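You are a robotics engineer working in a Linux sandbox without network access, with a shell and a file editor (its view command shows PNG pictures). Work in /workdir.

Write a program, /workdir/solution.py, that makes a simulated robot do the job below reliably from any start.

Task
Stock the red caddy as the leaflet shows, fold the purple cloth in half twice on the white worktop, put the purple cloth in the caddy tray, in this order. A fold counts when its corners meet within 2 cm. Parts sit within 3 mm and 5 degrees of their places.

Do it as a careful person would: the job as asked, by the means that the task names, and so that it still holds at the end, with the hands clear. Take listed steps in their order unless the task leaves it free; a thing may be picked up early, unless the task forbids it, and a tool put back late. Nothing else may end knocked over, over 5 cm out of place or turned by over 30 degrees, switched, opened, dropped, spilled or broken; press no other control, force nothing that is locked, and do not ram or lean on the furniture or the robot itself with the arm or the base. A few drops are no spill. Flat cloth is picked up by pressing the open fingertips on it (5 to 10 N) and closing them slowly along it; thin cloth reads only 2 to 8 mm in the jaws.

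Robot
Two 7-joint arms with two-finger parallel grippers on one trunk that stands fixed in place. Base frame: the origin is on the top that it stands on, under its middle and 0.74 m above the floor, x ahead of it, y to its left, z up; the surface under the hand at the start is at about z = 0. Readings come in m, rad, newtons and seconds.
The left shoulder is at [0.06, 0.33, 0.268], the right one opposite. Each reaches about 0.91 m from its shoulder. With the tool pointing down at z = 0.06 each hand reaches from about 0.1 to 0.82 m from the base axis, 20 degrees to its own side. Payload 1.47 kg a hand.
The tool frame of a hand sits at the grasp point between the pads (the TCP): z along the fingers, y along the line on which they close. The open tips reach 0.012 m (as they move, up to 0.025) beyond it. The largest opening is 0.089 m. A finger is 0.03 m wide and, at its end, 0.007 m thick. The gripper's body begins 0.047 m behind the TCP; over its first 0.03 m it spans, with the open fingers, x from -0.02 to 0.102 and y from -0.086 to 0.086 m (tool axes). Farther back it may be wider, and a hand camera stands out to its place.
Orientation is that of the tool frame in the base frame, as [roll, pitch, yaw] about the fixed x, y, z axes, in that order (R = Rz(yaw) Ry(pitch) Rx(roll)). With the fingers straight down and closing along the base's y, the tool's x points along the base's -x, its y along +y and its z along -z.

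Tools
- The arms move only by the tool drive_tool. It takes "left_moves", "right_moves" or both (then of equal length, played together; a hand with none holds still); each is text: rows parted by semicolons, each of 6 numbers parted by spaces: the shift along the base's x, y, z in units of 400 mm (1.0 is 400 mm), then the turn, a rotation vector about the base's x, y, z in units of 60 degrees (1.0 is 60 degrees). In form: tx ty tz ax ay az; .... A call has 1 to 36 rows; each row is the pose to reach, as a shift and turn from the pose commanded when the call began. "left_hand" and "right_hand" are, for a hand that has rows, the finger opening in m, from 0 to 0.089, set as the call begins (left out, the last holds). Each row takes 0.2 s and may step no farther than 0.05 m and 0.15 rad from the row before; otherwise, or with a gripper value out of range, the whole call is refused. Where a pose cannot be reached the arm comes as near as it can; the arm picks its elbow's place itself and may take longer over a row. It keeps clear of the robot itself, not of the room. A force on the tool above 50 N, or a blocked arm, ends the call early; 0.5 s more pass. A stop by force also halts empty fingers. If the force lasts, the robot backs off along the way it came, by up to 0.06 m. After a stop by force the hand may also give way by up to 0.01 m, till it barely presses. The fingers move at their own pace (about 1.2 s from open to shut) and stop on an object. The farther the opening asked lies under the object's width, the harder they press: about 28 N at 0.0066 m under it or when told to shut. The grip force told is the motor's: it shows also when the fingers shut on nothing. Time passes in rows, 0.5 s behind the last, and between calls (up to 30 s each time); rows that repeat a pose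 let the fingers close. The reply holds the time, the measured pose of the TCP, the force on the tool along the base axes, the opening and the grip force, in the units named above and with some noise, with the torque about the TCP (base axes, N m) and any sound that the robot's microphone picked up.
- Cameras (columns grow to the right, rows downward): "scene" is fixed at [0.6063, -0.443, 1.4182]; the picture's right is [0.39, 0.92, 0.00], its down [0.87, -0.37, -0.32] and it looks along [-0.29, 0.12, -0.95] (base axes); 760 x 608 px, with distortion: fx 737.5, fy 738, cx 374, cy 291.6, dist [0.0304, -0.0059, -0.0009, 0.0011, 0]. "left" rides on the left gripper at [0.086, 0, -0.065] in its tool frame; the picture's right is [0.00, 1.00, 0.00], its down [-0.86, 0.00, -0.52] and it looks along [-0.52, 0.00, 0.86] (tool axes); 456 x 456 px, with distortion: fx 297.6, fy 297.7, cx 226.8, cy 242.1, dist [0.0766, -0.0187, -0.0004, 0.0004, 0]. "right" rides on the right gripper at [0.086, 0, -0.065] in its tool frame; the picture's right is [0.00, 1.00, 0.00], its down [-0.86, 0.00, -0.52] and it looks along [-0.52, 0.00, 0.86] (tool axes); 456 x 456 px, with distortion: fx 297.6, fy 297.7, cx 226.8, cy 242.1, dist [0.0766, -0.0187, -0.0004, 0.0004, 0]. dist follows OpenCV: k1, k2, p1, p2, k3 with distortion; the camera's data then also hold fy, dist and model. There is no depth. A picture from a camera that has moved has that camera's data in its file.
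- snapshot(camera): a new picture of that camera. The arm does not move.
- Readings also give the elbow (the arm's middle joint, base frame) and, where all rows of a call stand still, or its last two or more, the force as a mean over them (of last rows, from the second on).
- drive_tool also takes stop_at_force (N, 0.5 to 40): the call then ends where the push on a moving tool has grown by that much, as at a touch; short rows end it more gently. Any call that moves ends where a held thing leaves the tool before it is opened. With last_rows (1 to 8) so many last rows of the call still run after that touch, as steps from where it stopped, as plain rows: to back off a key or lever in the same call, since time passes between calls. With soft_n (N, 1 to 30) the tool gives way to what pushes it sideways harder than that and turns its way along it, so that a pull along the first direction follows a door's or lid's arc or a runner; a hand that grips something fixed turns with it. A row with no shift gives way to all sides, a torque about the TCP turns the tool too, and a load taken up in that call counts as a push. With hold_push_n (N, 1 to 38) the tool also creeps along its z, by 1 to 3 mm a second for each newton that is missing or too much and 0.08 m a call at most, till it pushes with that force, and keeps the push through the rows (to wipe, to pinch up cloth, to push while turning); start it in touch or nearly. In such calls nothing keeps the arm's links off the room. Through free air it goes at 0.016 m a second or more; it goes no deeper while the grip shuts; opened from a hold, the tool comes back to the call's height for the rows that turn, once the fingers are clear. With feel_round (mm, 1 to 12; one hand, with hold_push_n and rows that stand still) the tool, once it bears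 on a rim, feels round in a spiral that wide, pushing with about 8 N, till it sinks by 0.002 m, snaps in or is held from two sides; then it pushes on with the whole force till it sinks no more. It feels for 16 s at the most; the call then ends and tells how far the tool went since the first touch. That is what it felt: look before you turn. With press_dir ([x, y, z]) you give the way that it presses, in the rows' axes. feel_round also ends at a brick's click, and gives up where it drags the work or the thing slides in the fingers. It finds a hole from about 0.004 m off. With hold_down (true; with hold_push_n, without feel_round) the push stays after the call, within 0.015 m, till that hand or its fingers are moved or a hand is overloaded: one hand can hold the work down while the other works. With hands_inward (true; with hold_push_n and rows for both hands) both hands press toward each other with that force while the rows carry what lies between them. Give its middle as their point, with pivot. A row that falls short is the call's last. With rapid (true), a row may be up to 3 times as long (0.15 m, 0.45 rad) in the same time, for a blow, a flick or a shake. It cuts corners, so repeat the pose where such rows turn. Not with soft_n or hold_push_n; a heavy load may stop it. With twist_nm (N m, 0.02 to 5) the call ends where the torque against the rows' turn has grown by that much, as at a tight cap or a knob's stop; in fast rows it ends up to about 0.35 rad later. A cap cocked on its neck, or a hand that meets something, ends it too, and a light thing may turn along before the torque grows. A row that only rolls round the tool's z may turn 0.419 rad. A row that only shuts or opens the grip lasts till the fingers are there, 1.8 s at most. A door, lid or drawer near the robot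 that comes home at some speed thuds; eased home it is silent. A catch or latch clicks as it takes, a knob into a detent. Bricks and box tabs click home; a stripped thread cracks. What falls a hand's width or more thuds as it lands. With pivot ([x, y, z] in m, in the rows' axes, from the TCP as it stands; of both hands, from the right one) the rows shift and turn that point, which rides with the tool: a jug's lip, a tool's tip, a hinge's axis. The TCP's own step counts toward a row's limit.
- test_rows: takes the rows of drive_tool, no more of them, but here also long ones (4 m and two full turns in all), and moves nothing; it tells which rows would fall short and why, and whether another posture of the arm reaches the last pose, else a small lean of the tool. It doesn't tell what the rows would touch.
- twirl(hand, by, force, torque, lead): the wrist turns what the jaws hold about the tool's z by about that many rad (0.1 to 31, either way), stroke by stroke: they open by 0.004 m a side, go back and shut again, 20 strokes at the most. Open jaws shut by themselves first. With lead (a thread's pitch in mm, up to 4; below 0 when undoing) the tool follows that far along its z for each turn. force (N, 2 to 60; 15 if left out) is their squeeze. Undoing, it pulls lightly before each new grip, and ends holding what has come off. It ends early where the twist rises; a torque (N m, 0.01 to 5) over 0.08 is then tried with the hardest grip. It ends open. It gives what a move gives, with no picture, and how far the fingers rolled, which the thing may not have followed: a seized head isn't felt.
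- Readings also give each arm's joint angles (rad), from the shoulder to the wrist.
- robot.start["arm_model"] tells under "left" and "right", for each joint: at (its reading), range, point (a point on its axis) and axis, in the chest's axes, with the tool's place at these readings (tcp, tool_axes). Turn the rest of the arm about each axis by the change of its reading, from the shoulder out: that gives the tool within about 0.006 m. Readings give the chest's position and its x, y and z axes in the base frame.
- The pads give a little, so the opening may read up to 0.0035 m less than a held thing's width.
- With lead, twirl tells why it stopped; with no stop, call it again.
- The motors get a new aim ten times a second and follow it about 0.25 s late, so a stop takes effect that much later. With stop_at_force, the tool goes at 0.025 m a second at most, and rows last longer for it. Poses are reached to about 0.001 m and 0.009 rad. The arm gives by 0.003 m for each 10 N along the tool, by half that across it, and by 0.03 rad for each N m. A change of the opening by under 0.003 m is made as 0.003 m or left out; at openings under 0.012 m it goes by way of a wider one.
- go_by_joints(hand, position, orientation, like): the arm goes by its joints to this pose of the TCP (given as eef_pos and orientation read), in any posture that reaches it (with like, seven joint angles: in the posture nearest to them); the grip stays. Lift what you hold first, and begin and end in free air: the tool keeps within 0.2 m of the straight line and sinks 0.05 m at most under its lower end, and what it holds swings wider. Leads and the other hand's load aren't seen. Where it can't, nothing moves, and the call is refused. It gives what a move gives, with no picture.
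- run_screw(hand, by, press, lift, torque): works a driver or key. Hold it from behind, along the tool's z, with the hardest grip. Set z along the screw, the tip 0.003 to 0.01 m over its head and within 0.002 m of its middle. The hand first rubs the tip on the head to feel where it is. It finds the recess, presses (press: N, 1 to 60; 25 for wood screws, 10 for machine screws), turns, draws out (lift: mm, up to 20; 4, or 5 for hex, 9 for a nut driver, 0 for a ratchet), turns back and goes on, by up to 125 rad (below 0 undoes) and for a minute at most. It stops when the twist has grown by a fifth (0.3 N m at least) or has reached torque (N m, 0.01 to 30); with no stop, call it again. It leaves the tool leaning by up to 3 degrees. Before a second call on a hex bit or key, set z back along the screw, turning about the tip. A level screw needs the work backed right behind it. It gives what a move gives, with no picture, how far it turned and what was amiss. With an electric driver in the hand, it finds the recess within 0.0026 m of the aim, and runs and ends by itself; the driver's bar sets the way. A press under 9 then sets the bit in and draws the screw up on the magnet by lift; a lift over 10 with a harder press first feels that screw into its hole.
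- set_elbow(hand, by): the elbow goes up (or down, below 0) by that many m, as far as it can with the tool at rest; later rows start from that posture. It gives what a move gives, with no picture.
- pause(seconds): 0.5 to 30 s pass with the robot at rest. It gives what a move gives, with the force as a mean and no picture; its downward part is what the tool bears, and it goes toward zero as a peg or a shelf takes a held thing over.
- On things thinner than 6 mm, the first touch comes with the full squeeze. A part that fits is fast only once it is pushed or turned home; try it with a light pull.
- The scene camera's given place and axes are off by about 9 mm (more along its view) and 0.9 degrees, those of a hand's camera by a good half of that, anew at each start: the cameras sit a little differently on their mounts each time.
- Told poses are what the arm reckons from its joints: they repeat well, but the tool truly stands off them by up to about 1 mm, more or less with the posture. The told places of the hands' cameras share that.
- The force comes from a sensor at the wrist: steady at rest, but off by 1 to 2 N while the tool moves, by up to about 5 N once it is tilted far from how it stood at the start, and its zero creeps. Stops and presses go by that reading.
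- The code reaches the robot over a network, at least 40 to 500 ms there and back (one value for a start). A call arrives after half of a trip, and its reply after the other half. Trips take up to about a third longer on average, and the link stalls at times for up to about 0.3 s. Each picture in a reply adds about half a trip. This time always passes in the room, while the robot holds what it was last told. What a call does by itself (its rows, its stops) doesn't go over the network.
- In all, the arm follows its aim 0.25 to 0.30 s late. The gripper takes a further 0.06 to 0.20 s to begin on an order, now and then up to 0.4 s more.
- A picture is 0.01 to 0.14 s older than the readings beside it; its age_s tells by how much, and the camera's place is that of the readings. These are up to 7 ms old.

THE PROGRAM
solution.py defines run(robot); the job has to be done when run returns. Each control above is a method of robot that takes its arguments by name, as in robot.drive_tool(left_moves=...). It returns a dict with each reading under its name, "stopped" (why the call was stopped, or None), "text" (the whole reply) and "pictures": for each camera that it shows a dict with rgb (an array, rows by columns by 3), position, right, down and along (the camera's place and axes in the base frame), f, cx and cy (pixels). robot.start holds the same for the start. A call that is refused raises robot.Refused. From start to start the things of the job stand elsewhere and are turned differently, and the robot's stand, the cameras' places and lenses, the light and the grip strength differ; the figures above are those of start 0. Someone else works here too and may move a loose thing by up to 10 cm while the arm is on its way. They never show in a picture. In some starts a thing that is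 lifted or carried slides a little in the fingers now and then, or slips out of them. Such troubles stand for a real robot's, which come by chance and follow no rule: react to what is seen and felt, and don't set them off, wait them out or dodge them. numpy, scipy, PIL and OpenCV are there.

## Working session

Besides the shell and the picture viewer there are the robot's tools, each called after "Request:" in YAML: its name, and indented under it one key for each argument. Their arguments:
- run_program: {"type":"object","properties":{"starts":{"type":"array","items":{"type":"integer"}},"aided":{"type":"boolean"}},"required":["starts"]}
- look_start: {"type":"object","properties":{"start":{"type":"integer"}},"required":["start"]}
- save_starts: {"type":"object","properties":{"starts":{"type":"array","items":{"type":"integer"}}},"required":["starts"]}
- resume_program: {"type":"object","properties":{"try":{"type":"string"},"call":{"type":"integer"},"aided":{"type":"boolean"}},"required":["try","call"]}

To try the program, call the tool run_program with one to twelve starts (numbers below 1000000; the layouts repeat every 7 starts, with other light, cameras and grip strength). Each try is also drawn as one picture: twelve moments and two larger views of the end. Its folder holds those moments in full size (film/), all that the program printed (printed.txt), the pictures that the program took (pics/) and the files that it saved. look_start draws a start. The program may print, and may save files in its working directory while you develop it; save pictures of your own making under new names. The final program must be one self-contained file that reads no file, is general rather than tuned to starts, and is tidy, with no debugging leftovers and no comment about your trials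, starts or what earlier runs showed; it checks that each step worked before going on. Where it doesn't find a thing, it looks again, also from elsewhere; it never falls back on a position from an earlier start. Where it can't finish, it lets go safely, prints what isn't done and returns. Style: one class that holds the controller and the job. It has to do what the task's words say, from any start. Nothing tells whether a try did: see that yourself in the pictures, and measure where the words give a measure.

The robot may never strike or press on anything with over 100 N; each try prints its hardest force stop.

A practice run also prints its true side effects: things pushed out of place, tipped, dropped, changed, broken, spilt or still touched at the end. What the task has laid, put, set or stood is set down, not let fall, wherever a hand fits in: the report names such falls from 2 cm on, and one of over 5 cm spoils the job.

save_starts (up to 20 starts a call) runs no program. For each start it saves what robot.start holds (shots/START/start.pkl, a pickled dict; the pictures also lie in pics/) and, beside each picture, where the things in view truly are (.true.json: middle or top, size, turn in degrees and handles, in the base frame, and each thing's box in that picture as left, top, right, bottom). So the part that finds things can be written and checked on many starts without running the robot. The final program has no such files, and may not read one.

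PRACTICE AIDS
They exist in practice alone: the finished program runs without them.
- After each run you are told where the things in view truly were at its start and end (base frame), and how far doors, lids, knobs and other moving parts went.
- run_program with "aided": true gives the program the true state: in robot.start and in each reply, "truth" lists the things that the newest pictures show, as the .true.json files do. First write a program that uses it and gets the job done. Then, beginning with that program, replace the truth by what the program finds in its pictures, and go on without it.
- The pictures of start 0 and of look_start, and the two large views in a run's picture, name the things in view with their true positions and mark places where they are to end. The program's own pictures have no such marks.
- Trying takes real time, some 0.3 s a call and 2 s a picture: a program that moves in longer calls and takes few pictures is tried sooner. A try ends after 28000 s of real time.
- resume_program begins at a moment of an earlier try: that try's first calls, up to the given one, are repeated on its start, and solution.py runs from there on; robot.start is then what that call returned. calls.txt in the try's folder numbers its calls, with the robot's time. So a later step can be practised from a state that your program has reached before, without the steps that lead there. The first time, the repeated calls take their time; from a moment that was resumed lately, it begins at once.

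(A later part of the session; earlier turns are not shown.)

View /workdir/v/a.png

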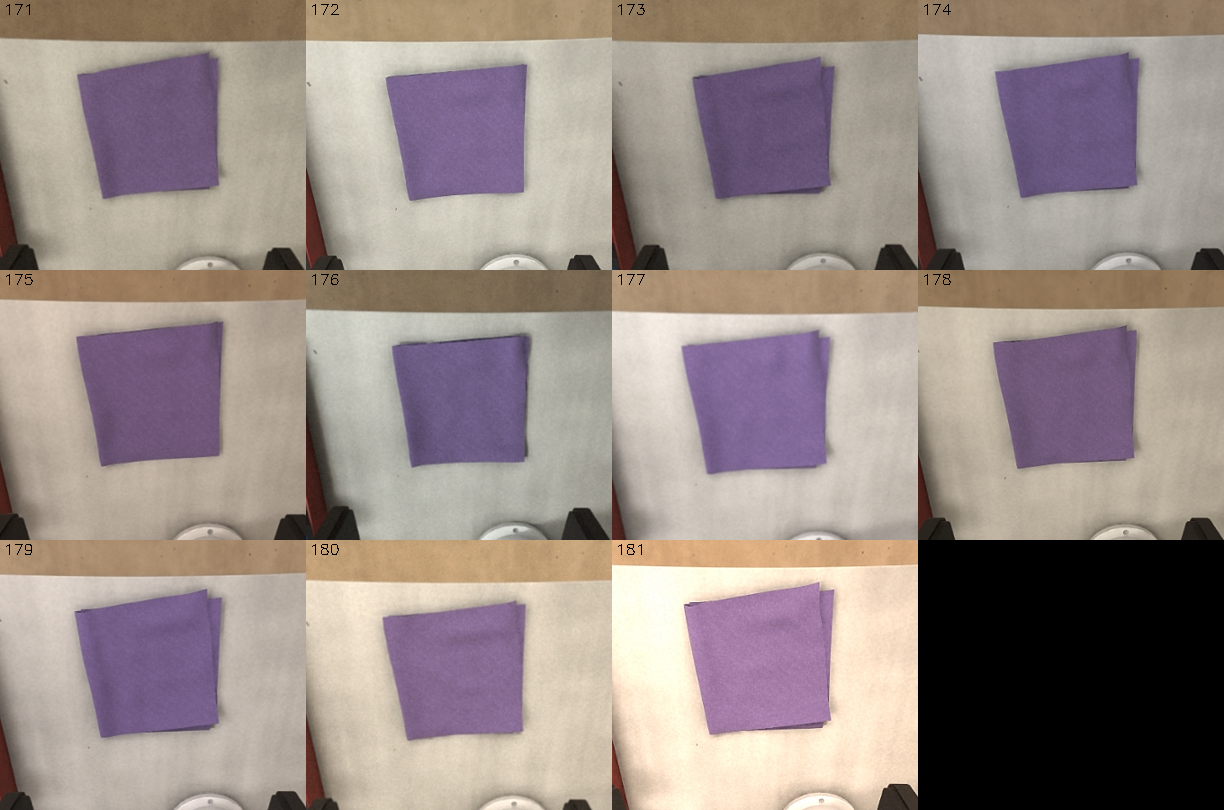

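```bash
cd /workdir && cat src/00_head.py | sed -n 1,140p; cp v/a.png v/a2.png; ls runs/103_start173/pics | tail -12
```

```text
"""Stocks the caddy, folds the cloth in half twice and lays it in the caddy's tray."""
from itertools import cycle
from types import SimpleNamespace

import cv2
import numpy as np
from scipy import ndimage
from scipy.optimize import least_squares
from scipy.sparse import coo_matrix, csgraph
from scipy.spatial.distance import cdist
from scipy.spatial.transform import Rotation

HANDS = ("left", "right")
OTHER = {"left": "right", "right": "left"}
UP = np.array([0.0, 0.0, 1.0])

# The kit in the leaflet's order. `profile` is a part's outline as (radius, height) from foot to top, `lines`
# the circles that show on it, `paint` its colours as (colour, from, to), `grip` its width in the jaws, `depth`
# how far under its top it is taken, `seat` its socket's place along the caddy's row, `ring` that socket's rim.
CAN = dict(profile=[(0.024, 0.0), (0.026, 0.0018), (0.026, 0.098), (0.025, 0.102), (0.025, 0.130), (0.021, 0.134)],
           lines=[(0.026, 0.0958), (0.026, 0.0995), (0.025, 0.102)], grip=0.052, depth=0.024, ring=0.029)
PARTS = [
    SimpleNamespace(name="cleaner can", paint=[("blue", 0.0, 0.094), ("blue", 0.1, 0.13)], seat=-0.0985, **CAN),
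    SimpleNamespace(name="dye can", paint=[("red", 0.0, 0.094), ("red", 0.1, 0.13)], seat=-0.0375, **CAN),
    SimpleNamespace(name="developer can", paint=[("white", 0.0, 0.094), ("white", 0.1, 0.13)], seat=0.0615, **CAN),
    SimpleNamespace(name="lamp", paint=[("yellow", 0.0, 0.068), ("black", 0.076, 0.104)], seat=0.012,
                    profile=[(0.0138, 0.0), (0.0138, 0.077), (0.017, 0.077), (0.017, 0.101), (0.014, 0.104)],
                    lines=[(0.017, 0.077)], grip=0.034, depth=0.009, ring=0.017),
    SimpleNamespace(name="crayon", paint=[("green", 0.0, 0.068), ("white", 0.072, 0.086)], seat=0.1095,
                    profile=[(0.012, 0.0), (0.012, 0.0675), (0.009, 0.071), (0.008, 0.071), (0.008, 0.082),
                             (0.004, 0.086)],
                    lines=[(0.008, 0.071)], grip=0.024, depth=0.005, ring=0.015),
]
HUES = {"red": (-22, 16, 0.35), "yellow": (28, 64, 0.45), "green": (85, 170, 0.25),
        "blue": (190, 236, 0.3), "purple": (243, 305, 0.16)}    # from hue, to hue, least saturation
RIM_Z = 0.0415          # the sockets' rims, above the worktop
FLOOR_Z = 0.004         # the floor of the sockets and of the tray
CORNER = 0.345          # no more than this share of a small disc round a corner is cloth
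HEAP_Z = 0.062          # the crumpled cloth is no higher than this
TRAY = (0.039, 0.257, -0.130, 0.130)    # the tray in the caddy's own axes, from the middle of the row
# Upright posts (x, y, radius, top) that the hand keeps off: the mast's bracket, and what stands taller.
BRACKET = (0.045, 0.0, 0.03, 0.104)
TALL = [(-0.005, 0.0, 0.03, 1.0), (0.06, 0.33, 0.055, 1.0), (0.06, -0.33, 0.055, 1.0)] + [
    (-0.14, y, 0.06, 0.3) for y in np.arange(-0.45, 0.0, 0.05)]
WORKTOP = ((-0.15, -0.885), (0.407, 0.405))     # the part of the robot's worktop that the hands get at
JAWS_OPEN = 0.089
PUSH = 6.5              # how hard the fingertips press on cloth
SLOWLY = (0.0415, 0.038, 0.033, 0.027, 0.02, 0.012)     # the fingers' openings while they raise a ridge in the strip
ASIDES = (-0.003, -0.004, -0.002, -0.003, 0.0, 0.003)   # where along the strip the left hand tries that, one by one
TWO_LAYERS = (0.0033, 0.0075)   # what the jaws read on a ridge of both layers
# The fingertips' ways: (x, z) to lay the hanging cloth out and to draw it onto the worktop, (y, z) to trail it from
# one hand, and (x, y, z, lean, how far ahead of the right hand) for the left hand to lay the second fold down.
LAY = ((0.18, 0.33), (0.185, 0.28), (0.25, 0.21), (0.33, 0.12), (0.41, 0.045), (0.475, 0.008))
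DRAW_ON = ((0.22, 0.025), (0.17, 0.095), (0.17, 0.02))
TRAIL = {"left": ((-0.11, 0.44), (-0.2, 0.3), (-0.3, 0.012)), "right": ((-0.1, 0.45), (-0.25, 0.32), (-0.58, 0.012))}
LANDING = ((0.382, -0.36, 0.16, 30, 0), (0.382, -0.33, 0.12, 32, 0), (0.38, -0.28, 0.075, 35, 0),
           (0.375, -0.24, 0.042, 35, 1), (0.371, -0.21, 0.024, 35, 2.3), (0.366, -0.175, 0.012, 35, 4))
GIVE = 0.0003           # how far the arm gives along the tool, for each newton
CAMERA_AT = np.array([0.086, 0.0, -0.065])                                       # in the tool frame
CAMERA_AXES = np.array([[0, 1, 0], [-0.8556, 0, -0.5177], [-0.5177, 0, 0.8556]])  # right, down, along


class Trouble(Exception):
    """A step did not work out."""


# ---------------------------------------------------------------- geometry

def unit(v):
    v = np.asarray(v, float)
    return v / np.maximum(np.linalg.norm(v, axis=-1, keepdims=True), 1e-12)


def heading(degrees):
    return np.array([np.cos(np.radians(degrees)), np.sin(np.radians(degrees)), 0.0])


def bearing(v):
    return float(np.degrees(np.arctan2(v[1], v[0])))


def wrap(degrees):
    return (degrees + 180.0) % 360.0 - 180.0


def yaw_of(axes):
    """The way that the tool's camera side faces, whatever its lean."""
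    return bearing(np.cross(axes[:, 1], -UP))


def at_height(p, z):
    return np.array([p[0], p[1], z], float)


def turn(vector):
    return Rotation.from_rotvec(vector).as_matrix()


def turn_between(axes, target):
    return Rotation.from_matrix(target @ axes.T).as_rotvec()


def tool(yaw, lean=0.0, toward=None):
    """Fingers down with the camera's side toward `yaw`, the wrist leaning toward `toward` (degrees)."""
    upright = np.column_stack([heading(yaw), heading(yaw - 90.0), -UP])
    return turn(np.radians(lean) * heading((yaw if toward is None else toward) + 90.0)) @ upright


def aimed(eye, target, side):
    """The tool pose that has its camera at `eye`, looking at `target`, the picture's top toward `side`."""
    along = unit(np.asarray(target, float) - eye)
    right = unit(np.cross(along, heading(side)))
    axes = Rotation.from_matrix(np.column_stack([right, np.cross(along, right), along]) @ CAMERA_AXES).as_matrix()
    return eye - axes @ CAMERA_AT, axes


def tip_reach(opening):
    """How far the fingertips stand beyond the grasp point."""
    return 0.025 - 0.013 * (opening / JAWS_OPEN) ** 2.3


def tipped(point, axes, opening=0.0):
    """The tool pose that has the fingertips' lowest edge at a point."""
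    return point - axes @ (0.015 * np.clip(-axes[2, 0] / 0.1, -1, 1), 0.0, tip_reach(opening)), axes


def hand_boxes(opening):
    """The hand as boxes (low corner, high corner) in the tool frame; the first six are the fingers."""
    half, tip = opening / 2, tip_reach(opening)
    finger = [((-0.016, half, tip - 0.02), (0.016, half + 0.009, tip)),
              ((-0.016, half, tip - 0.044), (0.016, half + 0.014, tip - 0.02)),
              ((-0.018, half, -0.06), (0.018, half + 0.04, tip - 0.044))]
    other = [((a[0], -b[1], a[2]), (b[0], -a[1], b[2])) for a, b in finger]
    body = [((-0.025, -0.052, -0.17), (0.036, 0.052, -0.047)),
            ((-0.06, -0.03, -0.12), (-0.025, 0.03, -0.085)),
            ((0.036, -0.02, -0.12), (0.112, 0.02, -0.062))]
    return np.array(finger + other + body)


def hand_points(opening):
202_left.json
202_left.png
203_right.json
203_right.png
212_right.json
212_right.png
256_right.json
256_right.png
287_right.json
287_right.png
301_right.json
301_right.png
```

```bash
cd /workdir && ls runs/103_start170 && ls runs/103_start170/pics | grep png | sed -n 30,80p | tr '\n' ' ' && sed -n 214,240p runs/103_start173/calls.txt | cut -c1-220; cat dev/f1.py | head -80; ls dev
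```

```text
calls.txt
film
film.png
pics
printed.txt
solution.py
148_right.png 152_right.png 161_right.png 171_right.png 177_right.png 183_left.png 192_right.png 196_right.png 213_left.png 214_right.png 223_right.png 267_right.png 299_right.png 331_right.png 363_right.png 367_right.png 380_right.png 383_right.png 390_left.png 400_right.png 404_right.png 443_right.png 446_right.png 453_left.png 461_right.png 477_right.png 481_right.png 494_right.png 497_right.png 503_left.png 511_right.png 516_right.png 551_right.png 554_right.png 558_right.png 577_right.png 583_left.png 593_right.png 626_right.png 629_right.png 634_right.png 655_right.png 662_left.png 670_right.png 674_right.png 700_right.png 706_left.png 714_right.png 735_right.png 739_right.png 758_right.png 214 474.0 s drive_tool
215 476.1 s go_by_joints
216 476.5 s snapshot
217 477.7 s drive_tool
218 481.1 s go_by_joints
219 482.2 s drive_tool
220 484.6 s go_by_joints
221 486.6 s drive_tool
222 488.4 s drive_tool
223 490.1 s drive_tool
224 491.9 s drive_tool
225 495.9 s go_by_joints
226 498.7 s drive_tool
227 500.5 s drive_tool
228 502.2 s drive_tool
229 503.8 s drive_tool
230 505.3 s drive_tool
231 506.8 s drive_tool
232 509.0 s drive_tool
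233 510.8 s drive_tool
234 513.9 s drive_tool
235 515.7 s drive_tool
236 519.0 s drive_tool
237 522.1 s drive_tool
238 528.0 s drive_tool
239 530.2 s drive_tool
240 533.0 s drive_tool
def run(robot):
    spy=Spy(robot); j=Job(spy); spy.limit=1900
    ctrace(j,spy)
    st=j.stock
    def st2(): st(); print('STOCKED',spy.last['time_s'],'real %.0f'%(time.time()-spy.t0),{h:[np.round(j.white[h],1).tolist(),np.round(j.mount[h],5).tolist(),np.round(j.caddy,5).tolist()] for h in HANDS})
    j.stock=st2
    try: j.run()
    except TimeoutError as e: print('GAVE UP',e)
    print('real %.0f'%(time.time()-spy.t0))
40_cloth_old.py
40_cloth_onehand.py
addcals.sh
base0.py
c1.py
c10.py
c11.py
c12.py
c13.py
c14.py
c15.py
c16.py
c17.py
c18.py
c19.py
c2.py
c20.py
c21.py
c22.py
c23.py
c24.py
c25.py
c26.py
c3.py
c4.py
c5.py
c6.py
c7.py
c8.py
c9.py
cals.py
cam.py
cg.sh
cl.py
colstat.py
crop.py
cv.py
dbg.py
e1.py
e10.py
e2.py
e3.py
e4.py
e5.py
e6.py
e7.py
e8.py
e9.py
f1.py
f10.py
f11.py
f2.py
f2s.sh
f3.py
f4.py
f5.py
f6.py
f6s.sh
f7.py
f8.py
f9.py
g0.py
g1.py
held.py
kin.py
last.sh
lastp.py
lg.sh
model.py
mont.py
off.py
p10.py
p11.py
p17.py
p19.py
p20.py
p21.py
p22.py
p26.py
p4.py
p5.py
p6.py
p8.py
p9.py
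pics.py
q1.py
q2.py
recal.py
rs.sh
sum.py
t1.py
t17.sh
t18.sh
t2.py
t20.py
t21.py
t3.py
t4.py
t5.py
t6.py
t7.py
tips.py
tops.py
x.py
zoom.py
```

```bash
cd /workdir && cat src/15_cloth_vision.py
```

```text
# ---------------------------------------------------------------- the cloth

def cloth_plan(views, z=0.002):
    """The cloth from above, a millimetre to the cell: the places that are purple in every view that shows them."""
    def judged(grid):
        pixels = [project(view, grid) for view in views]
        shown = [pick(view.free, at) for view, at in zip(views, pixels)]
        bare = [seen & (sample(view.masks["purple"], at) < 0.5) for view, at, seen in zip(views, pixels, shown)]
        return np.any(shown, axis=0) & ~np.any(bare, axis=0), np.any(shown, axis=0)

    coarse = plan_grid(WORKTOP[0], np.add(WORKTOP[1], 0.06), 0.006, z)
    labels, count = ndimage.label(ndimage.binary_opening(judged(coarse)[0]))
    if not count:
        return None
    spots = coarse[labels == np.bincount(labels[labels > 0]).argmax()]
    grid = plan_grid(spots.min(0) - 0.07, spots.max(0) + 0.07, 0.001, z)
    cloth, shown = judged(grid)
    labels = ndimage.label(ndimage.binary_closing(cloth, iterations=1))[0]
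    cloth = ndimage.binary_fill_holes(labels == np.bincount(labels[labels > 0]).argmax())
    outline = max(cv2.findContours(np.uint8(cloth), cv2.RETR_EXTERNAL, cv2.CHAIN_APPROX_NONE)[0], key=len)[:, 0]
    cells = outline[:, 1], outline[:, 0]
    return SimpleNamespace(grid=grid, cloth=cloth, outline=grid[cells], hidden=disc_mean(~shown, 10)[cells] > 0.01)


def on_plan(plan, layer, points):
    return pick(layer, (points - plan.grid[0, 0])[..., 1::-1] / 0.001)


def disc_mean(layer, radius):
    disc = np.float32(np.hypot(*np.ogrid[-radius:radius + 1, -radius:radius + 1]) <= radius)
    return cv2.filter2D(np.float32(layer), -1, disc / disc.sum(), borderType=cv2.BORDER_CONSTANT)


def outward(plan, at):
    """The way out of the cloth at a place of its outline."""
    return unit(at - plan.grid[plan.cloth & (np.linalg.norm(plan.grid - at, axis=2) < 0.02)].mean(0))


def tips_of(plan):
    """The outline's pointed places, each with the way that it points and the cloth's share of discs round it."""
    shares = np.column_stack([on_plan(plan, disc_mean(plan.cloth, radius), plan.outline) for radius in (7, 16)])
    blunt = shares.mean(1)
    tips = []
    for k in np.flatnonzero((blunt == ndimage.minimum_filter1d(blunt, 41, mode="wrap")) & ~plan.hidden):
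        at = plan.outline[k]
        if all(np.linalg.norm(at - tip.at) > 0.01 for tip in tips):
            tips.append(SimpleNamespace(at=at, out=outward(plan, at), shares=shares[k]))
    return tips


def quadrangle(plan):
    """The corners of the four straight sides that fit the cloth's outline, and how far the outline strays from them."""
    outline = plan.outline[:, :2]
    corners = cv2.boxPoints(cv2.minAreaRect(np.float32(outline * 1000))) / 1000.0
    for _ in range(3):
        ways = unit(np.roll(corners, -1, 0) - corners)
        normals = ways[:, ::-1] * (1, -1)
        off = np.abs(outline @ normals.T - (corners * normals).sum(1))
        sides = [np.float32(outline[off.argmin(1) == k] * 1000) for k in range(4)]
        if min(map(len, sides)) < 2:
            break
        lines = [cv2.fitLine(side, cv2.DIST_L1, 0, 0.01, 0.01).ravel() for side in sides]
        rows = np.array([(way_y, -way_x, (way_y * x - way_x * y) / 1000) for way_x, way_y, x, y in lines])
        corners = np.array([np.linalg.pinv(rows[[k - 1, k], :2]) @ rows[[k - 1, k], 2] for k in range(4)])
    return np.column_stack([corners, np.zeros(4)]), float(off.min(1).max())


def oblong(plan, across_x, along_y, rough):
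    """The corners (near right, near left, far left, far right) if the cloth lies as a neat oblong of this size."""
    corners, stray = quadrangle(plan)
    corners = corners[np.argsort([(-90.0 - bearing(corner - corners.mean(0))) % 360 for corner in corners])]
    sides = np.linalg.norm(corners - np.roll(corners, -1, 0), axis=1)
    fits = all(low < side < high for side, (low, high) in zip(sides, (along_y, across_x) * 2))
    return corners if fits and stray < rough else None


def untucked(plan, corners):
    """These corners, if any, with the near ones where they would lie if none of the near hem were tucked under."""
    if corners is not None:
        way = unit(corners[2:].mean(0) - corners[:2].mean(0))
        corners[:2] += np.outer(np.percentile(plan.outline @ way, 8) - corners[:2] @ way, way)
    return corners


def grips_across(left, right):
    """Where and facing which way the hands pinch the cloth just inside both ends of a line."""
    way = unit(left - right)
    return {"left": (left - 0.013 * way, bearing(way)), "right": (right + 0.013 * way, bearing(-way))}


def far_part(plan):
    """The outline of the cloth's farthest 19 cm."""
    return SimpleNamespace(outline=np.maximum(plan.outline, (plan.outline[:, 0].max() - 0.19, -np.inf, -np.inf)))


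def at_outline(plan, points):
    return plan.outline[cdist(points, plan.outline).argmin(1)]


def bite_of(plan, tip, depth):
    """Where, which way and how wide the open fingers go down to take in a tip: a narrow one by its last `depth`."""
    if tip.shares[1] > 0.24:
        return tip.at - (depth + 0.011) * tip.out, bearing(tip.out), 0.04
    near = plan.grid[plan.cloth & (np.linalg.norm(plan.grid - tip.at, axis=2) < 0.06)]
    off = np.linalg.norm(near - tip.at, axis=1)
    end, rest = near[off < 0.012], near[off > 0.018]
    options = []
    for yaw in bearing(tip.out) + np.arange(-90, 91, 5):
        out, side = heading(yaw), heading(yaw + 90)
        middle = out * ((end @ out).max() - depth + 0.015) + side * (end @ side).mean()
        beyond = np.maximum(np.abs((rest - middle) @ np.column_stack([out, side])) - (0.015, 0.022), 0.0)
        crowding = nearness(np.linalg.norm(beyond, axis=1), 0.016).sum()
        options.append((crowding + abs(yaw - bearing(tip.out)) / 5, yaw, middle))
    _, yaw, middle = min(options, key=lambda option: option[0])
    return middle, yaw, 0.03


def purple_share(views, points):
    """How many of the points that the views show are cloth in them."""
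    pixels = [project(view, points) for view in views]
    shown = sum(pick(view.free, at).sum() for view, at in zip(views, pixels))
    return sum(pick(view.free & view.masks["purple"], at).sum() for view, at in zip(views, pixels)) / max(shown, 1)
```

```bash
cd /workdir && cat dev/g0.py dev/g1.py mkf.sh dev/recal.py; cat > dev/m2.py <<'E'
import sys,cv2,numpy as np
# m2.py out cols scale files...
out,cols,sc=sys.argv[1],int(sys.argv[2]),float(sys.argv[3]); ims=[]
for f in sys.argv[4:]:
    im=cv2.resize(cv2.imread(f)[0:340],None,fx=sc,fy=sc,interpolation=cv2.INTER_CUBIC); cv2.putText(im,f.split('start')[-1].replace('/pics/',' ')[:-4],(3,14),0,0.5,(0,0,0),1); ims.append(im)
h,w=ims[0].shape[:2]; o=np.zeros((h*((len(ims)-1)//cols+1),w*cols,3),np.uint8)
for k,i in enumerate(ims): o[k//cols*h:k//cols*h+h,k%cols*w:k%cols*w+w]=i
cv2.imwrite(out,o)
E
P=runs/103_start170/pics; python3 dev/m2.py v/a.png 3 1 $P/223_right.png $P/267_right.png $P/299_right.png $P/331_right.png $P/363_right.png runs/103_start173/pics/256_right.png
```

```text
import os,re
def begin(robot):
    spy=Spy(robot); j=Job(spy)
    for h in HANDS:
        p,a=j.pose(h); j.aim[h]=(p-UP*GIVE*j.state[h+'_ft_force'][2],a)
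    def sh(tag,cam='left'):
        spy.tag=tag; ys(spy,'s%d '%spy.n+tag+' w %.1f %.1f'%(j.opening('left')*1000,j.opening('right')*1000),cam)
    print('tips',np.round(j.fingertips('left')*1000,1),np.round(j.fingertips('right')*1000,1),'yaw',[round(yaw_of(j.pose(h)[1]),1) for h in HANDS])
    return spy,j,sh
def land(j,sh,span,landing=LANDING,mid=True):
    poses={h:[] for h in HANDS}
    for x,y,z,lean,ahead in landing:
        point=np.array([x,y,z]); poses['left'].append(tipped(point,tool(0,lean,90))); poses['right'].append(j.fingers_at('right',point-span*heading(ahead),180))
    j.tow({h:w[:1] for h,w in poses.items()},0.02,4)
    if mid: sh('turned')
    j.tow({h:w[1:] for h,w in poses.items()},0.012,2)
    if mid: sh('landed')
    j.release(HANDS,0.022); sh('END')
def variant(K):
    n=int(re.search(r'(\d+)_start',os.getcwd()).group(1)); P=K[n]; print('KIND',P); return P
def cal(j,n):
    for h in HANDS: j.white[h],j.mount[h],j.caddy=(np.array(x) for x in CALS[n][h])
    j.stocked=list(PARTS)
def close2(j,ws):
    for s in (*CLOSING,None):
        j.drive({h:[j.aim[h]] for h in HANDS},jaws={h:0.0 if s is None else 0.012+(ws[h]-0.012)*s for h in HANDS},rest=5 if s is None else 0,hold_push_n=PUSH)
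def hang(j,sh):
    j.drive({h:j.through(h,[j.raised(h,0.166)]) for h in HANDS},step=0.018,rest=2); sh('hang')
def off(spy,tag,cam='left'):
    spy.tag=tag; spy.snapshot(camera=cam); c=np.array(spy.truth['purple cloth']['own_corners'])*1000
    print('s%d'%(spy.n-1),tag,'y',np.round(c[:,1]).astype(int),'x',np.round(c[:,0]).astype(int),'off %.1f'%((c[0,1]+c[1,1]-c[2,1]-c[3,1])/2)); return c/1000
def sched(w):
    return [w]+[0.012+(w-0.012)*s for s in ((0.881,0.712,0.508,0.271,0.0) if w>0.037 else (0.82,0.58,0.3,0.0))]
def nip_trial(j,spy,c,**kw):
    P=dict(w=0.0415,dy=0.0,s=0.0,push=PUSH,roll=0.0,inset=0.0,first=0,ease=0,yaw=0.0,up=0.0,pitch=0.0,wr=0.0415); P.update(kw)
    xm=c[:,0].mean(); yc=c[2:,1].mean(); th=(c[1,0]+c[2,0]-c[0,0]-c[3,0])/2/0.312
    pts={'left':np.array([xm-0.0111-P['inset'],yc-0.0003+P['dy'],0.014]),'right':np.array([xm-0.1413,yc+0.0012+0.13*th,0.014])}
    yaw=-np.degrees(th); ws={'left':sched(P['w']),'right':sched(P['wr'])}
    R=tool(yaw+P['yaw'],P['roll'],90) if not P['pitch'] else tool(yaw+P['yaw'],P['pitch'],0)
    j.drive({'left':[tipped(pts['left']+UP*0.01*P['first'],R,P['w']) if P['pitch'] else (pts['left']+UP*0.01*P['first']-R[:,2]*tip_reach(P['w']),R)],'right':[j.fingers_at('right',pts['right'],yaw+180,P['wr'])]},jaws={h:ws[h][0] for h in HANDS},rest=1,step=0.02)
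    def shut(H):
        n=len(ws[H[0]]); last=ws[H[0]][0]
        for k in range(1,n+1):
            w={h:ws[h][k] if k<len(ws[h]) else 0.0 for h in H}; d=heading(-90)*P['s']*(last-max(w[H[0]],0.012))*('left' in H); last=max(w[H[0]],0.012)
            if P['ease'] and 'left' in H and w['left']<P['ease']:
                if P['ease']<1: j.shift('left',UP*(0.002+P['up']))
                j.drive({h:[j.aim[h]] for h in H},jaws=dict.fromkeys(H,0.0),rest=3); return
            j.drive({h:[(j.aim[h][0]+d,j.aim[h][1])] for h in H},jaws=w,rest=0 if k<n else 3,hold_push_n=P['push'] if 'left' in H else PUSH)
    if P['first']:
        j.bear_down('right'); shut(['right'])
        if P['first']>1: j.shift('right',UP*0.001*P['first'])
        j.shift('left',-UP*0.006); j.bear_down('left',P['push']); shut(['left'])
    else:
        j.bear_down('left',P['push']); j.bear_down('right'); shut(list(HANDS))
    spy.tag='T'; spy.snapshot(camera='left'); e=np.array(spy.truth['purple cloth']['own_corners'])
    print('s%d T'%(spy.n-1),re.sub(r"[{}' ]",'',str(kw)),'w %.1f %.1f'%(j.opening('left')*1000,j.opening('right')*1000),'moved',np.round(np.abs(e-c)[:,1]*1000).astype(int),'off %.1f'%((c[0,1]+c[1,1]-c[2,1]-c[3,1])*500),'x %d th %.1f'%(xm*1000,yaw))
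    return P
def restore(j,spy,P):
    if P['ease'] or P['first']>1:
        for h in HANDS:
            if j.state[h+'_ft_force'][2]<3: j.bear_down(h,PUSH,1)
    j.drive({h:[(j.aim[h][0]+heading(90)*P['s']*0.0295,j.aim[h][1])] for h in HANDS},jaws=dict.fromkeys(HANDS,0.042),rest=1)
    j.drive({h:[(j.aim[h][0]+UP*0.012,j.aim[h][1])] for h in HANDS})
    spy.snapshot(camera='left'); return np.array(spy.truth['purple cloth']['own_corners'])
def run(robot):
    spy,j,sh=begin(robot); cal(j,163)
    j.drive({h:[(j.aim[h][0]+UP*0.012,j.aim[h][1])] for h in HANDS}); c=off(spy,'free')
    for kw in (dict(dy=-0.003),dict(first=1,w=0.032,dy=-0.002),dict(push=3),dict(ease=0.019),dict(roll=2),dict(roll=-2),dict(inset=-0.01),dict(push=13),dict(s=0.5),dict(first=10,w=0.032,dy=-0.002),dict(dy=0.003),dict()):
        P=nip_trial(j,spy,c,**kw); c=restore(j,spy,P)
#!/bin/bash
cd /workdir; ./mk.sh src/*.py dev/model.py dev/cals.py dev/dbg.py dev/cl.py "$@"; python3 -c "import solution"
import sys,glob,json,numpy as np,cv2
sys.path.insert(0,'/workdir')
from solution import *
def load(f):
    d=json.load(open(f[:-4]+'.json')); d['rgb']=cv2.imread(f)[...,::-1]; return d
def recal(run):
    out={}
    for h in HANDS:
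        fs=[f for f in sorted(glob.glob(f'/workdir/runs/{run}/pics/*_{h}.png'))][1:6]
        white=np.full(3,200.0); white=white*white_of(view_of(load(fs[0]),np.zeros(6),0.089,white))
        vs=[view_of(load(f),np.zeros(6),0.089,white) for f in fs[1:]]
        fit=fit_caddy(vs,rough_caddy(vs[0]),PARTS); out[h]=[np.round(white,1).tolist(),np.round(fit[0],5).tolist(),np.round(fit[1],5).tolist()]
    return out
if __name__=='__main__':
    for r in sys.argv[1:]: sys.stdout.write('CALS[%s]=%s\n'%(r.split('start')[1],recal(r)))
```

View /workdir/v/a.png

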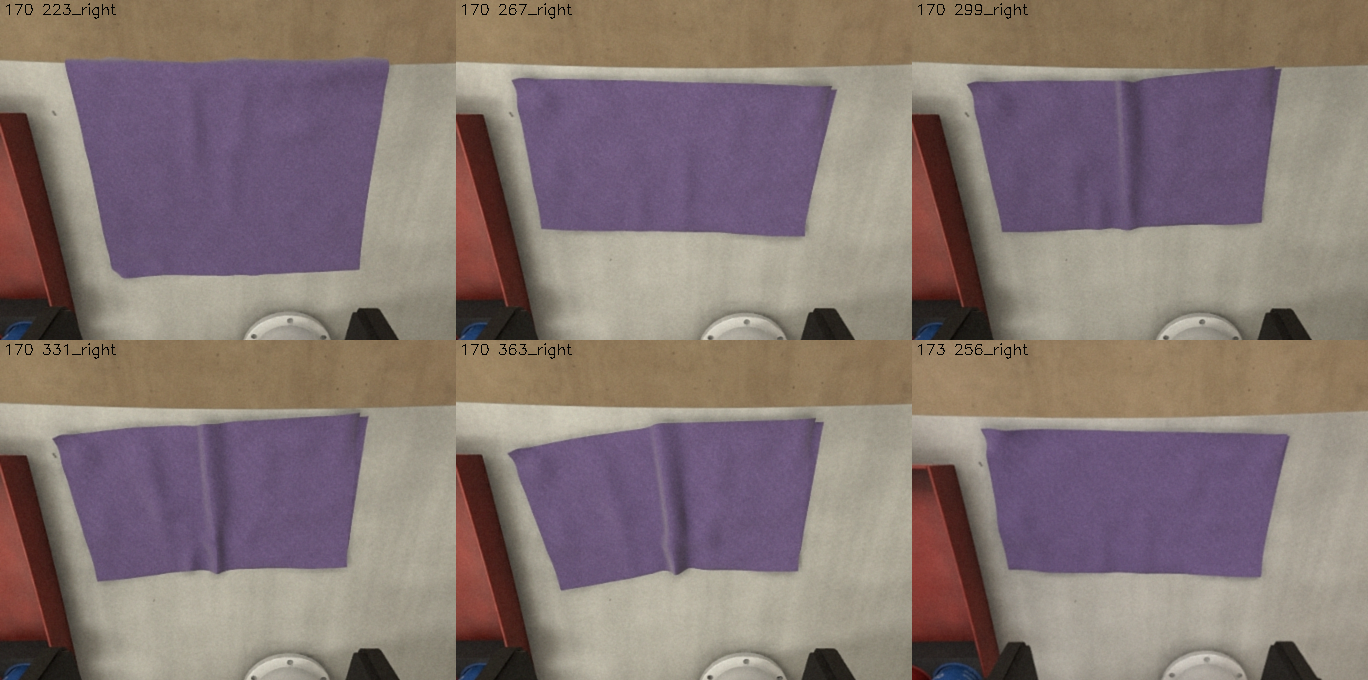

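```bash
cd /workdir && ls -d runs/09[3-9]* runs/10[0-2]* | tr '\n' ' '; for r in runs/098* runs/099* runs/100* runs/101* runs/102*; do echo "== $r"; cut -c1-170 $r/printed.txt | head -30; done; nproc
```

```text
runs/093_start1005 runs/093_start1012 runs/093_start1019 runs/093_start1026 runs/093_start1033 runs/093_start1040 runs/093_start1047 runs/093_start1054 runs/093_start1061 runs/093_start1068 runs/093_start1075 runs/093_start1082 runs/094_start1089 runs/094_start1096 runs/094_start1103 runs/094_start1110 runs/094_start1117 runs/094_start1124 runs/094_start1131 runs/094_start1138 runs/094_start1145 runs/094_start1152 runs/094_start1159 runs/094_start1166 runs/095_start1173 runs/095_start1180 runs/095_start1187 runs/095_start1194 runs/095_start1201 runs/095_start1208 runs/095_start1215 runs/095_start1222 runs/095_start1229 runs/095_start1236 runs/095_start1243 runs/095_start1250 runs/096_start1257 runs/096_start1264 runs/096_start1271 runs/096_start1278 runs/096_start1285 runs/096_start1292 runs/096_start1299 runs/096_start1306 runs/096_start1313 runs/096_start1320 runs/096_start1327 runs/096_start1334 runs/097_start158 runs/097_start159 runs/097_start160 runs/097_start161 runs/097_start162 runs/097_start163 runs/097_start164 runs/097_start165 runs/097_start166 runs/097_start167 runs/097_start168 runs/097_start169 runs/098_start163 runs/099_start163 runs/100_start163 runs/101_start163 runs/102_start163 == runs/098_start163
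== runs/099_start163
== runs/100_start163
Traceback (most recent call last):
  File "solution.py", line 2101, in run
    j.hover(h,*j.fingers_at(h,at_height(p-heading(90)*0.002*(h=='left'),0.014),yaw,ws[h]),ws[h]); j.bear_down(h)
    ~~~~~~~^^^^^^^^^^^^^^^^^^^^^^^^^^^^^^^^^^^^^^^^^^^^^^^^^^^^^^^^^^^^^^^^^^^^^^^^^^^^^^^^^^^^^
  File "solution.py", line 1431, in hover
    raise Trouble(f"the {hand} hand can't get down to the cloth")
<run_path>.Trouble: the right hand can't get down to the cloth
== runs/101_start163
== runs/102_start163
2
```

```bash
cd /workdir && cat dev/cl.py dev/dbg.py | cut -c1-260; cat dev/f2.py dev/f11.py | cut -c1-260
```

```text
def resumed(robot,n):
    spy=Spy(robot); j=Job(spy)
    for h in HANDS: j.white[h],j.mount[h],j.caddy=(np.array(x) for x in CALS[n][h])
    j.stocked=list(PARTS); spy.extra=lambda:dict(mount=dict(j.mount),white=dict(j.white),caddy=j.caddy)
    return spy,j
def scene(spy,tag=''):
    spy.tag=tag; r=spy.snapshot(camera='scene'); return corners(spy,tag)
def corners(spy,tag=''):
    t=spy.truth['purple cloth']; c=np.array(t['own_corners'])
    print(f"[{spy.last['time_s']:.0f} s{spy.n-1}]",tag,np.round(c*1000).astype(int).tolist(),'open',t.get('lies_open'),'top',t.get('top_z')); return c
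def hands(j):
    for h in HANDS: print('   ',h,j.pose(h)[0],'w',j.opening(h),'F',j.state[h+'_ft_force'],'q',np.round(j.state[h+'_joint angles'],2))
def pinch(j,hand,point,axes,opening=0.04,push=7):
    j.move(hand,tipped(point+UP*0.015,axes,opening),jaws=opening,rest=2)
    j.move(hand,tipped(point-UP*0.012,axes,opening),step=0.004,stop_at_force=4)
    j.move(hand,j.aim[hand],rest=2,hold_push_n=push)
    j.move(hand,j.aim[hand],jaws=0.0,rest=8,hold_push_n=push)
    print('pinch',hand,j.opening(hand),j.pose(hand)[0])
def path(j,pts,yl,yr,RL,RR,**k):
    return j.drive({'left':[tipped([x,yl,z],RL) for x,z in pts],'right':[tipped([x,yr,z],RR) for x,z in pts]},**k)
def overview(j,spy,tag):
    j.park('left'); j.swing('right',np.array([0.30,-0.24,0.27]),tool(0,-8)); spy.tag=tag; v=j.look('right'); corners(spy,tag); return v
def lay_forward(j,spy,yl,yr,RL,RR,x0=0.16,x1=0.40,hang=0.28):
    path(j,[(x0,hang+0.05),(x0,hang-0.01)],yl,yr,RL,RR,rest=3); corners(spy,'touch')
    path(j,[((x0+x1)/2,0.11),(x1,0.012)],yl,yr,RL,RR,step=0.02,rest=2)
def release(j,hs=HANDS,w=0.04,up=0.1):
    j.drive({h:[j.aim[h]] for h in hs},jaws={h:w for h in hs})
    j.drive({h:[(j.aim[h][0]+UP*up,j.aim[h][1])] for h in hs},step=0.025)
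def taut(j,limit=3.0,step=0.008,most=30):
    for k in range(most):
        d=unit(j.aim['left'][0]-j.aim['right'][0])
        f=(np.array(j.state['right_ft_force'])-j.state['left_ft_force'])@d/2
        if f>limit: break
        j.drive({'left':[(j.aim['left'][0]+d*step/2,j.aim['left'][1])],'right':[(j.aim['right'][0]-d*step/2,j.aim['right'][1])]},rest=2)
    print('taut',np.linalg.norm(j.pose('left')[0]-j.pose('right')[0]),f)
def tip_near(j,hand,at,side,h=0.16):
    """look from straight above at the tip nearest to `at`"""
    R=tool(side); p=at_height(at+0.015*heading(side),h)-R@CAMERA_AT
    if np.linalg.norm(p-j.aim[hand][0])<0.15 and np.linalg.norm(turn_between(R,j.aim[hand][1]))<1.2: j.move(hand,(p,R),jaws=0.06,rest=1)
    else: j.swing(hand,p,R)
    v=j.look(hand); pl=cloth_plan([v]); ts=tips_of(pl)
    return min(ts,key=lambda t:np.linalg.norm(t.at-at))
def pinch2(j,hand,point,axes,opening=0.04,push=7,slow=False):
    j.move(hand,tipped(point+UP*0.012,axes,opening),jaws=opening,rest=1)
    j.move(hand,tipped(point-UP*0.012,axes,opening),step=0.005,stop_at_force=4)
    j.move(hand,j.aim[hand],rest=2,hold_push_n=push)
    if slow:
        for w in np.arange(opening-0.008,0.011,-0.008): j.move(hand,j.aim[hand],jaws=w,rest=1,hold_push_n=push)
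    j.move(hand,j.aim[hand],jaws=0.0,rest=5,hold_push_n=push)
    return j.opening(hand)
def pinch_both(j,spots,opening=0.04,push=7):
    """spots: {hand:(point,axes)}"""
    j.drive({h:[tipped(p+UP*0.012,R,opening)] for h,(p,R) in spots.items()},jaws={h:opening for h in spots},rest=1)
    for h,(p,R) in spots.items():
        j.move(h,tipped(p-UP*0.012,R,opening),step=0.005,stop_at_force=4)
        j.move(h,j.aim[h],rest=2,hold_push_n=push)
        j.move(h,j.aim[h],jaws=0.0,rest=5,hold_push_n=push)
        print('pinch',h,j.opening(h),j.pose(h)[0]-p)
def gaps(c):
    d=cdist(c,c)*1000; return ' '.join('%d%d:%.0f'%(a,b,d[a,b]) for a in range(4) for b in range(a+1,4))
def pairpath(j,pts,off,RL,RR,**k):
    off=np.array(off)
    return j.drive({'left':[tipped(np.array(p)+off,RL) for p in pts],'right':[tipped(np.array(p)-off,RR) for p in pts]},**k)
def ctrace(j,spy):
    spy.extra=lambda:dict(mount=dict(j.mount),white=dict(j.white),caddy=j.caddy)
    trace(j,spy,['stretch','lay_out','lay_alone','take_flank','fold_first','fold_second','stow','put_down','next_step'])
    vc=j.view_cloth
    def vc2(*a):
        spy.tag='view'; pl=vc(*a)
        if pl is None: print('no plan'); return pl
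        q,s=quadrangle(pl); q=q[np.argsort([(-90.0 - bearing(c - q.mean(0))) % 360 for c in q])]
        t='sides %s stray %.0f'%(np.round(np.linalg.norm(q-np.roll(q,-1,0),axis=1)*1000).astype(int),s*1000)
        if 'purple cloth' in spy.truth: c=np.array(spy.truth['purple cloth']['own_corners']); print(f"[{spy.last['time_s']:.0f} s{spy.n-1}] view",str(np.round(c*1000).astype(int).tolist()).replace(' ',''),t,'gaps',np.sort(np.round(cdist(c,c)[np.triu_indices(4,
        else: print(f"[{spy.last['time_s']:.0f} s{spy.n-1}] view",t)
        return pl
    j.view_cloth=vc2
    ru=j.pinch
    def ru2(g,*a):
        r=ru(g,*a); print('     pinch',*['%s %s yaw %.0f w %.1f'%(h,np.round(j.fingertips(h)*1000).astype(int),yaw_of(j.pose(h)[1]),j.opening(h)*1000) for h in g]); return r
    j.pinch=ru2
    bt=j.best_tip
    def bt2(pl,h,*a):
        t=bt(pl,h,*a)
        if t is None: print('     no tip',h); return t
        c=np.array(spy.truth['purple cloth']['own_corners']) if 'purple cloth' in spy.truth else np.zeros((4,3)); d=np.linalg.norm((c-t.at)[:,:2],axis=1)
        print('     tip',h,t.at[:2],'@%.0f'%bearing(t.out),(t.shares*100).astype(int),'corner %d at %.0f mm'%(d.argmin(),d.min()*1000)); return t
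    j.best_tip=bt2
def lview(j,spy,tag):
    j.swing('left',np.array([0.3,-0.2,0.27]),tool(0,-8)); j.set_jaws('left',0.089); spy.tag=tag; v=j.look('left'); print('   ',gaps(corners(spy,tag))); return v
def shots(j,spy,tag,hs=HANDS):
    for h in hs: spy.tag=tag; spy.snapshot(camera=h)
    c=corners(spy,tag); print('    w',[j.opening(h) for h in HANDS],gaps(c))
def ys(spy,tag,cam='left'):
    spy.snapshot(camera=cam); c=np.array(spy.truth['purple cloth']['own_corners']); print(tag,'y',np.round(c[:,1]*1000).astype(int),'x',np.round(c[:,0]*1000).astype(int),'z',np.round(c[:,2]*1000).astype(int),'max %.0f'%(cdist(c,c).max()*1000))
def edge_x(j,y):
    j.hover('left',*j.fingers_at('left',(0.36,y,0.08),0,0.06),0.06)
    pl=cloth_plan([j.look('left')]); o=pl.outline; return o[np.abs(o[:,1]-y)<0.01][:,0].max()
def trial(j,spy,y,opening,push,stepw,inset=0.013):
    x=edge_x(j,y); h='left'; z=np.zeros(3)
    j.press(h,np.array([x-inset,y,0.0]),0,opening,push,2)
    if stepw:
        for w in np.arange(opening-stepw,0.0115,-stepw): j.shift(h,z,jaws=w,hold_push_n=push)
    j.shift(h,z,jaws=0.0,rest=5,hold_push_n=push); w=j.opening(h)
    spy.tag='%g %g %g w%.1f'%(opening,push,stepw,w*1000); spy.snapshot(camera=h)
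    print(spy.n-1,'y %.3f x %.3f'%(y,x),spy.tag,'z %.4f'%j.pose(h)[0][2])
    if x>0.385: j.shift(h,heading(180)*(x-0.378),step=0.005,hold_push_n=3)
    for w in np.arange(0.016,opening+0.006,0.012): j.shift(h,z,jaws=w,rest=1,hold_push_n=5)
    j.shift(h,UP*0.03); print('   ',j.pose(h)[0],j.aim[h][0],j.opening(h))

import pickle, time
np.set_printoptions(precision=4, suppress=True, linewidth=170)
class Spy:
    """wraps the robot: saves every picture with the state, logs stops"""
    def __init__(s,robot,verbose=False):
        s._r=robot; s.Refused=robot.Refused; s.start=dict(robot.start); s.start.setdefault('arm_model',MODEL); s.last=s.start; s.n=0; s.tag=''; s.truth={}; s.verbose=verbose; s.t0=time.time(); s.limit=1e9
        s.note(s.start)
    def note(s,r):
        for t in r.get('truth') or []: s.truth[t['name']]=t
    def __getattr__(s,name):
        f=getattr(s._r,name)
        def call(**kw):
            if time.time()-s.t0>s.limit: raise TimeoutError('dev limit')
            try: r=f(**kw)
            except s.Refused as x:
                print('  REFUSED',name,str(x)[:150]); raise
            if name=='snapshot':
                s.note(r); c=kw['camera']; d=dict(r['pictures'][c]); d['truth']=r.get('truth'); d['tag']=s.tag; d['hand']=c
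                d['state']={k:v for k,v in s.last.items() if k not in('pictures','text','truth','arm_model')}
                d['extra']=s.extra() if 'extra' in s.__dict__ else None
                pickle.dump(d,open(f's{s.n:03d}_{c}.pkl','wb')); s.n+=1
            elif name!='test_rows':
                s.last=r
                far='out of reach' in r['text']
                if far or (r['stopped'] and 'stop_at_force' not in kw) or s.verbose:
                    for h in HANDS:
                        if h+'_moves' in kw or kw.get('hand')==h: print(f"  [{r['time_s']:.1f}] {s.tag} {name} {h} {np.array(r[h+'_eef_pos'])} w {r[h+'_width']} F {r[h+'_ft_force']} q {np.round(r[h+'_joint angles'],2)} {'SHORT' if far else ''} {r['stopped'] or
                if far and s.verbose is not None: print('     ',[l[:300] for l in r['text'].split('\n') if 'reach' in l])
                for l in r['text'].split('\n'):
                    if any(k in l.lower() for k in('sound','thud','heard','microphone')): print(f"  [{r['time_s']:.1f}] SOUND",l[:200])
            return r
        return call
import builtins
_logf=[None]
def print(*a,**k):
    if _logf[0] is None: _logf[0]=open('log.txt','w')
    builtins.print(*a,**k,file=_logf[0]); _logf[0].flush()
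def brief(v):
    if isinstance(v,SimpleNamespace): return getattr(v,'name','view')
    if isinstance(v,np.ndarray): return str(np.round(v,4)).replace('\n','') if v.shape!=(3,3) else 'yaw%.0f/z%s'%(bearing(np.cross(v[:,1],-UP)),np.round(v[:,2],2)) if v.size<10 else 'arr'
    if isinstance(v,(tuple,list)): return '('+', '.join(brief(x) for x in v)+')' if len(v)<6 else '[%d]'%len(v)
    if isinstance(v,float): return '%.4f'%v
    return str(v)[:60]
def trace(j,spy,names):
    spy.extra=lambda:dict(mount=dict(j.mount),white=dict(j.white),caddy=j.caddy)
    for n in names:
        def mk(n,f):
            def g(*a,**k):
                old=spy.tag; spy.tag=n
                try: r=f(*a,**k)
                except Trouble as e:
                    print(f"[{spy.last['time_s']:.0f}] {n} TROUBLE {str(e)[:90]}"); raise
                finally: spy.tag=old
                print(f"[{spy.last['time_s']:.0f} s{spy.n-1}] {n}",' '.join(brief(x) for x in a if isinstance(x,(SimpleNamespace,str)))[:30],'->',brief(r) if not(isinstance(r,np.ndarray) and r.size>12) else 'arr')
                if n=='survey': print('   ',{k:brief(v) for k,v in j.loose.items()})
                return r
            return g
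        setattr(j,n,mk(n,getattr(j,n)))
def run(robot):
    spy=Spy(robot); j=Job(spy); spy.limit=1500
    ctrace(j,spy)
    st=j.stock
    def st2(): st(); print('STOCKED',spy.last['time_s'],'real %.0f'%(time.time()-spy.t0),{h:[np.round(j.white[h],1).tolist(),np.round(j.mount[h],5).tolist(),np.round(j.caddy,5).tolist()] for h in HANDS})
    j.stock=st2
    folds=[]; f1=j.fold_first; sp=j.spread
    def f12(c): folds.append(1); f1(c)
    def sp2(p):
        if folds: raise TimeoutError('spread after fold')
        sp(p)
    j.fold_first=f12; j.spread=sp2
    try: j.run()
    except TimeoutError as e: print('GAVE UP',e)
    print('real %.0f'%(time.time()-spy.t0))
import os,re
class Done(Exception): pass
def schedule(w):
    out=[w,w-0.0035]
    while out[-1]>0.0195: out.append(out[-1]-min(0.003+0.001*len(out),0.007))
    return [x for x in out if x>0.015]+[0.012]
def run(robot):
    n=int(re.search(r'start(\d+)',os.getcwd()).group(1)); P=dict(kind='side',s=0.3,w=0.0415,dy=0.0,pre=0.0,push=PUSH,w2=0.04,s2=0.0,hands2=HANDS,dy2=0.0,quick=0); P.update(KINDS[(n-BASE)//7])
    spy=Spy(robot); j=Job(spy); spy.limit=1100; print('KIND',KINDS[(n-BASE)//7])
    ctrace(j,spy)
    def st2():
        j.survey(wide=False)
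        for attempt in range(5):
            try:
                if attempt: j.free_hand(PARTS[0]); j.survey(wide=True)
                j.stock_part(PARTS[0]); break
            except Trouble as e: print('stock',e)
        j.stocked=list(PARTS); j.loose={}
        print('STOCKED',spy.last['time_s'],'real %.0f'%(time.time()-spy.t0),{h:[np.round(j.white[h],1).tolist(),np.round(j.mount[h],5).tolist(),np.round(j.caddy,5).tolist()] for h in HANDS})
    j.stock=st2
    def sh(tag): spy.tag=tag; ys(spy,'F2 s%d '%spy.n+tag+' w %.1f %.1f'%(j.opening('left')*1000,j.opening('right')*1000))
    if P['kind']=='scoop':
        doe=j.draw_over_edge
        j.draw_over_edge=lambda span,y,*ends: doe(span,y,*([(0.228,0.005)] if ends==((0.25,0.005),) else ends))
    def fold_second(c):
        j.wait_aside('right')
        t=np.array(spy.truth['purple cloth']['own_corners']); print('F2 strip y',np.round(t[:,1]*1000,1),'x',np.round(t[:,0]*1000).astype(int),'seen',np.round(c[[3,2,0,1],1]*1000,1))
        along=unit(c[2]-c[3]); left=c[2:].mean(0)+P['dy']*along; right=c[:2].mean(0); way=unit(left-right); ws=schedule(P['w']); yaw=0
        if P['kind']=='side':
            j.press('left',left-0.013*way,bearing(way),ws[0],P['push'],3); j.press('right',right+0.013*way,bearing(-way),ws[0],P['push'],3)
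            if P['pre']: j.drive({h:[(j.aim[h][0]-along*P['pre'],j.aim[h][1])] for h in HANDS},step=0.003,hold_push_n=P['push']); sh('pre')
            for a,b in zip(ws,ws[1:]+[0.0]):
                j.drive({h:[(j.aim[h][0]-along*P['s']*(a-max(b,0.012)),j.aim[h][1])] for h in HANDS},jaws=dict.fromkeys(HANDS,b),rest=0 if b else 5,hold_push_n=P['push'])
            sh('first'); H=P['hands2']; ws=schedule(P['w2'])
            j.drive({h:[(j.aim[h][0]+UP*0.006+along*P['dy2'],j.aim[h][1])] for h in H})
            if P['quick']: ws=[ws[0],0.044,0.03,0.016]
            j.drive({h:[j.aim[h]] for h in H},jaws=dict.fromkeys(H,ws[0])); sh('open')
            for h in H: j.shift(h,-UP*0.015,step=0.005,stop_at_force=4); j.shift(h,np.zeros(3),rest=3,hold_push_n=P['push'])
            for a,b in zip(ws,ws[1:]+[0.0]):
                j.drive({h:[(j.aim[h][0]-along*P['s2']*(a-max(b,0.012)),j.aim[h][1])] for h in H},jaws=dict.fromkeys(H,b),rest=0 if b else 5,hold_push_n=P['push'])
        else:
            yaw=-90; R=tool(bearing(way)-90,P['tilt'],bearing(way)); p=left+way*(0.006-ws[0]/2)
            pose=lambda z:(at_height(p,z)-R[:,2]*tip_reach(ws[0]),R)
            j.hover('left',*pose(0.018),ws[0]); j.shift('left',-UP*0.026,step=0.005,stop_at_force=4); j.shift('left',np.zeros(3),rest=3,hold_push_n=P['push']); sh('down')
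            for a,b in zip(ws,ws[1:]+[0.0]): j.shift('left',-way*P['s']*(a-max(b,0.012)),jaws=b,rest=0 if b else 5,hold_push_n=P['push'])
            sh('scooped')
            tip=j.fingertips('left'); R2=tool(bearing(way)-90,18,bearing(way)); j.move('left',(at_height(tip,0.006)-R2[:,2]*0.025,R2),rest=1)
            j.pinch({'right':(right+0.016*way,bearing(-way))},SLOWLY)
        sh('shut')
        j.drive({h:[(j.aim[h][0]+UP*(0.169-j.fingertips(h)[2]),j.aim[h][1])] if yaw else j.through(h,[j.raised(h,0.166)]) for h in HANDS},step=0.018,rest=2); sh('hang'); span=j.span()
        poses={h:[] for h in HANDS}
        for x,y,z,lean,ahead in P.get('landing',LANDING):
            point=np.array([x,y,z]); poses['left'].append(tipped(point,tool(yaw,lean,70 if yaw else 90))); poses['right'].append(j.fingers_at('right',point-span*heading(ahead),180))
        j.tow({h:w[:1] for h,w in poses.items()},0.02,4)
        j.tow({h:w[1:] for h,w in poses.items()},0.012,2)
        j.release(HANDS,0.022); j.wait_aside('left'); j.view_cloth(); ys(spy,'F2 end','right'); raise Done
    def fs(c):
        try: fold_second(c)
        except Trouble as e: print('F2 TROUBLE',e); raise Done
    j.fold_second=fs
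    sp=j.spread; cnt=[0]
    def sp2(*a):
        cnt[0]+=1
        if cnt[0]>1: print('LOST'); raise Done
        return sp(*a)
    j.spread=sp2
    try: j.run()
    except Done: pass
    except TimeoutError as e: print('GAVE UP',e)
    except Exception:
        import traceback; print('CRASH',traceback.format_exc())
    print('real %.0f'%(time.time()-spy.t0))
```

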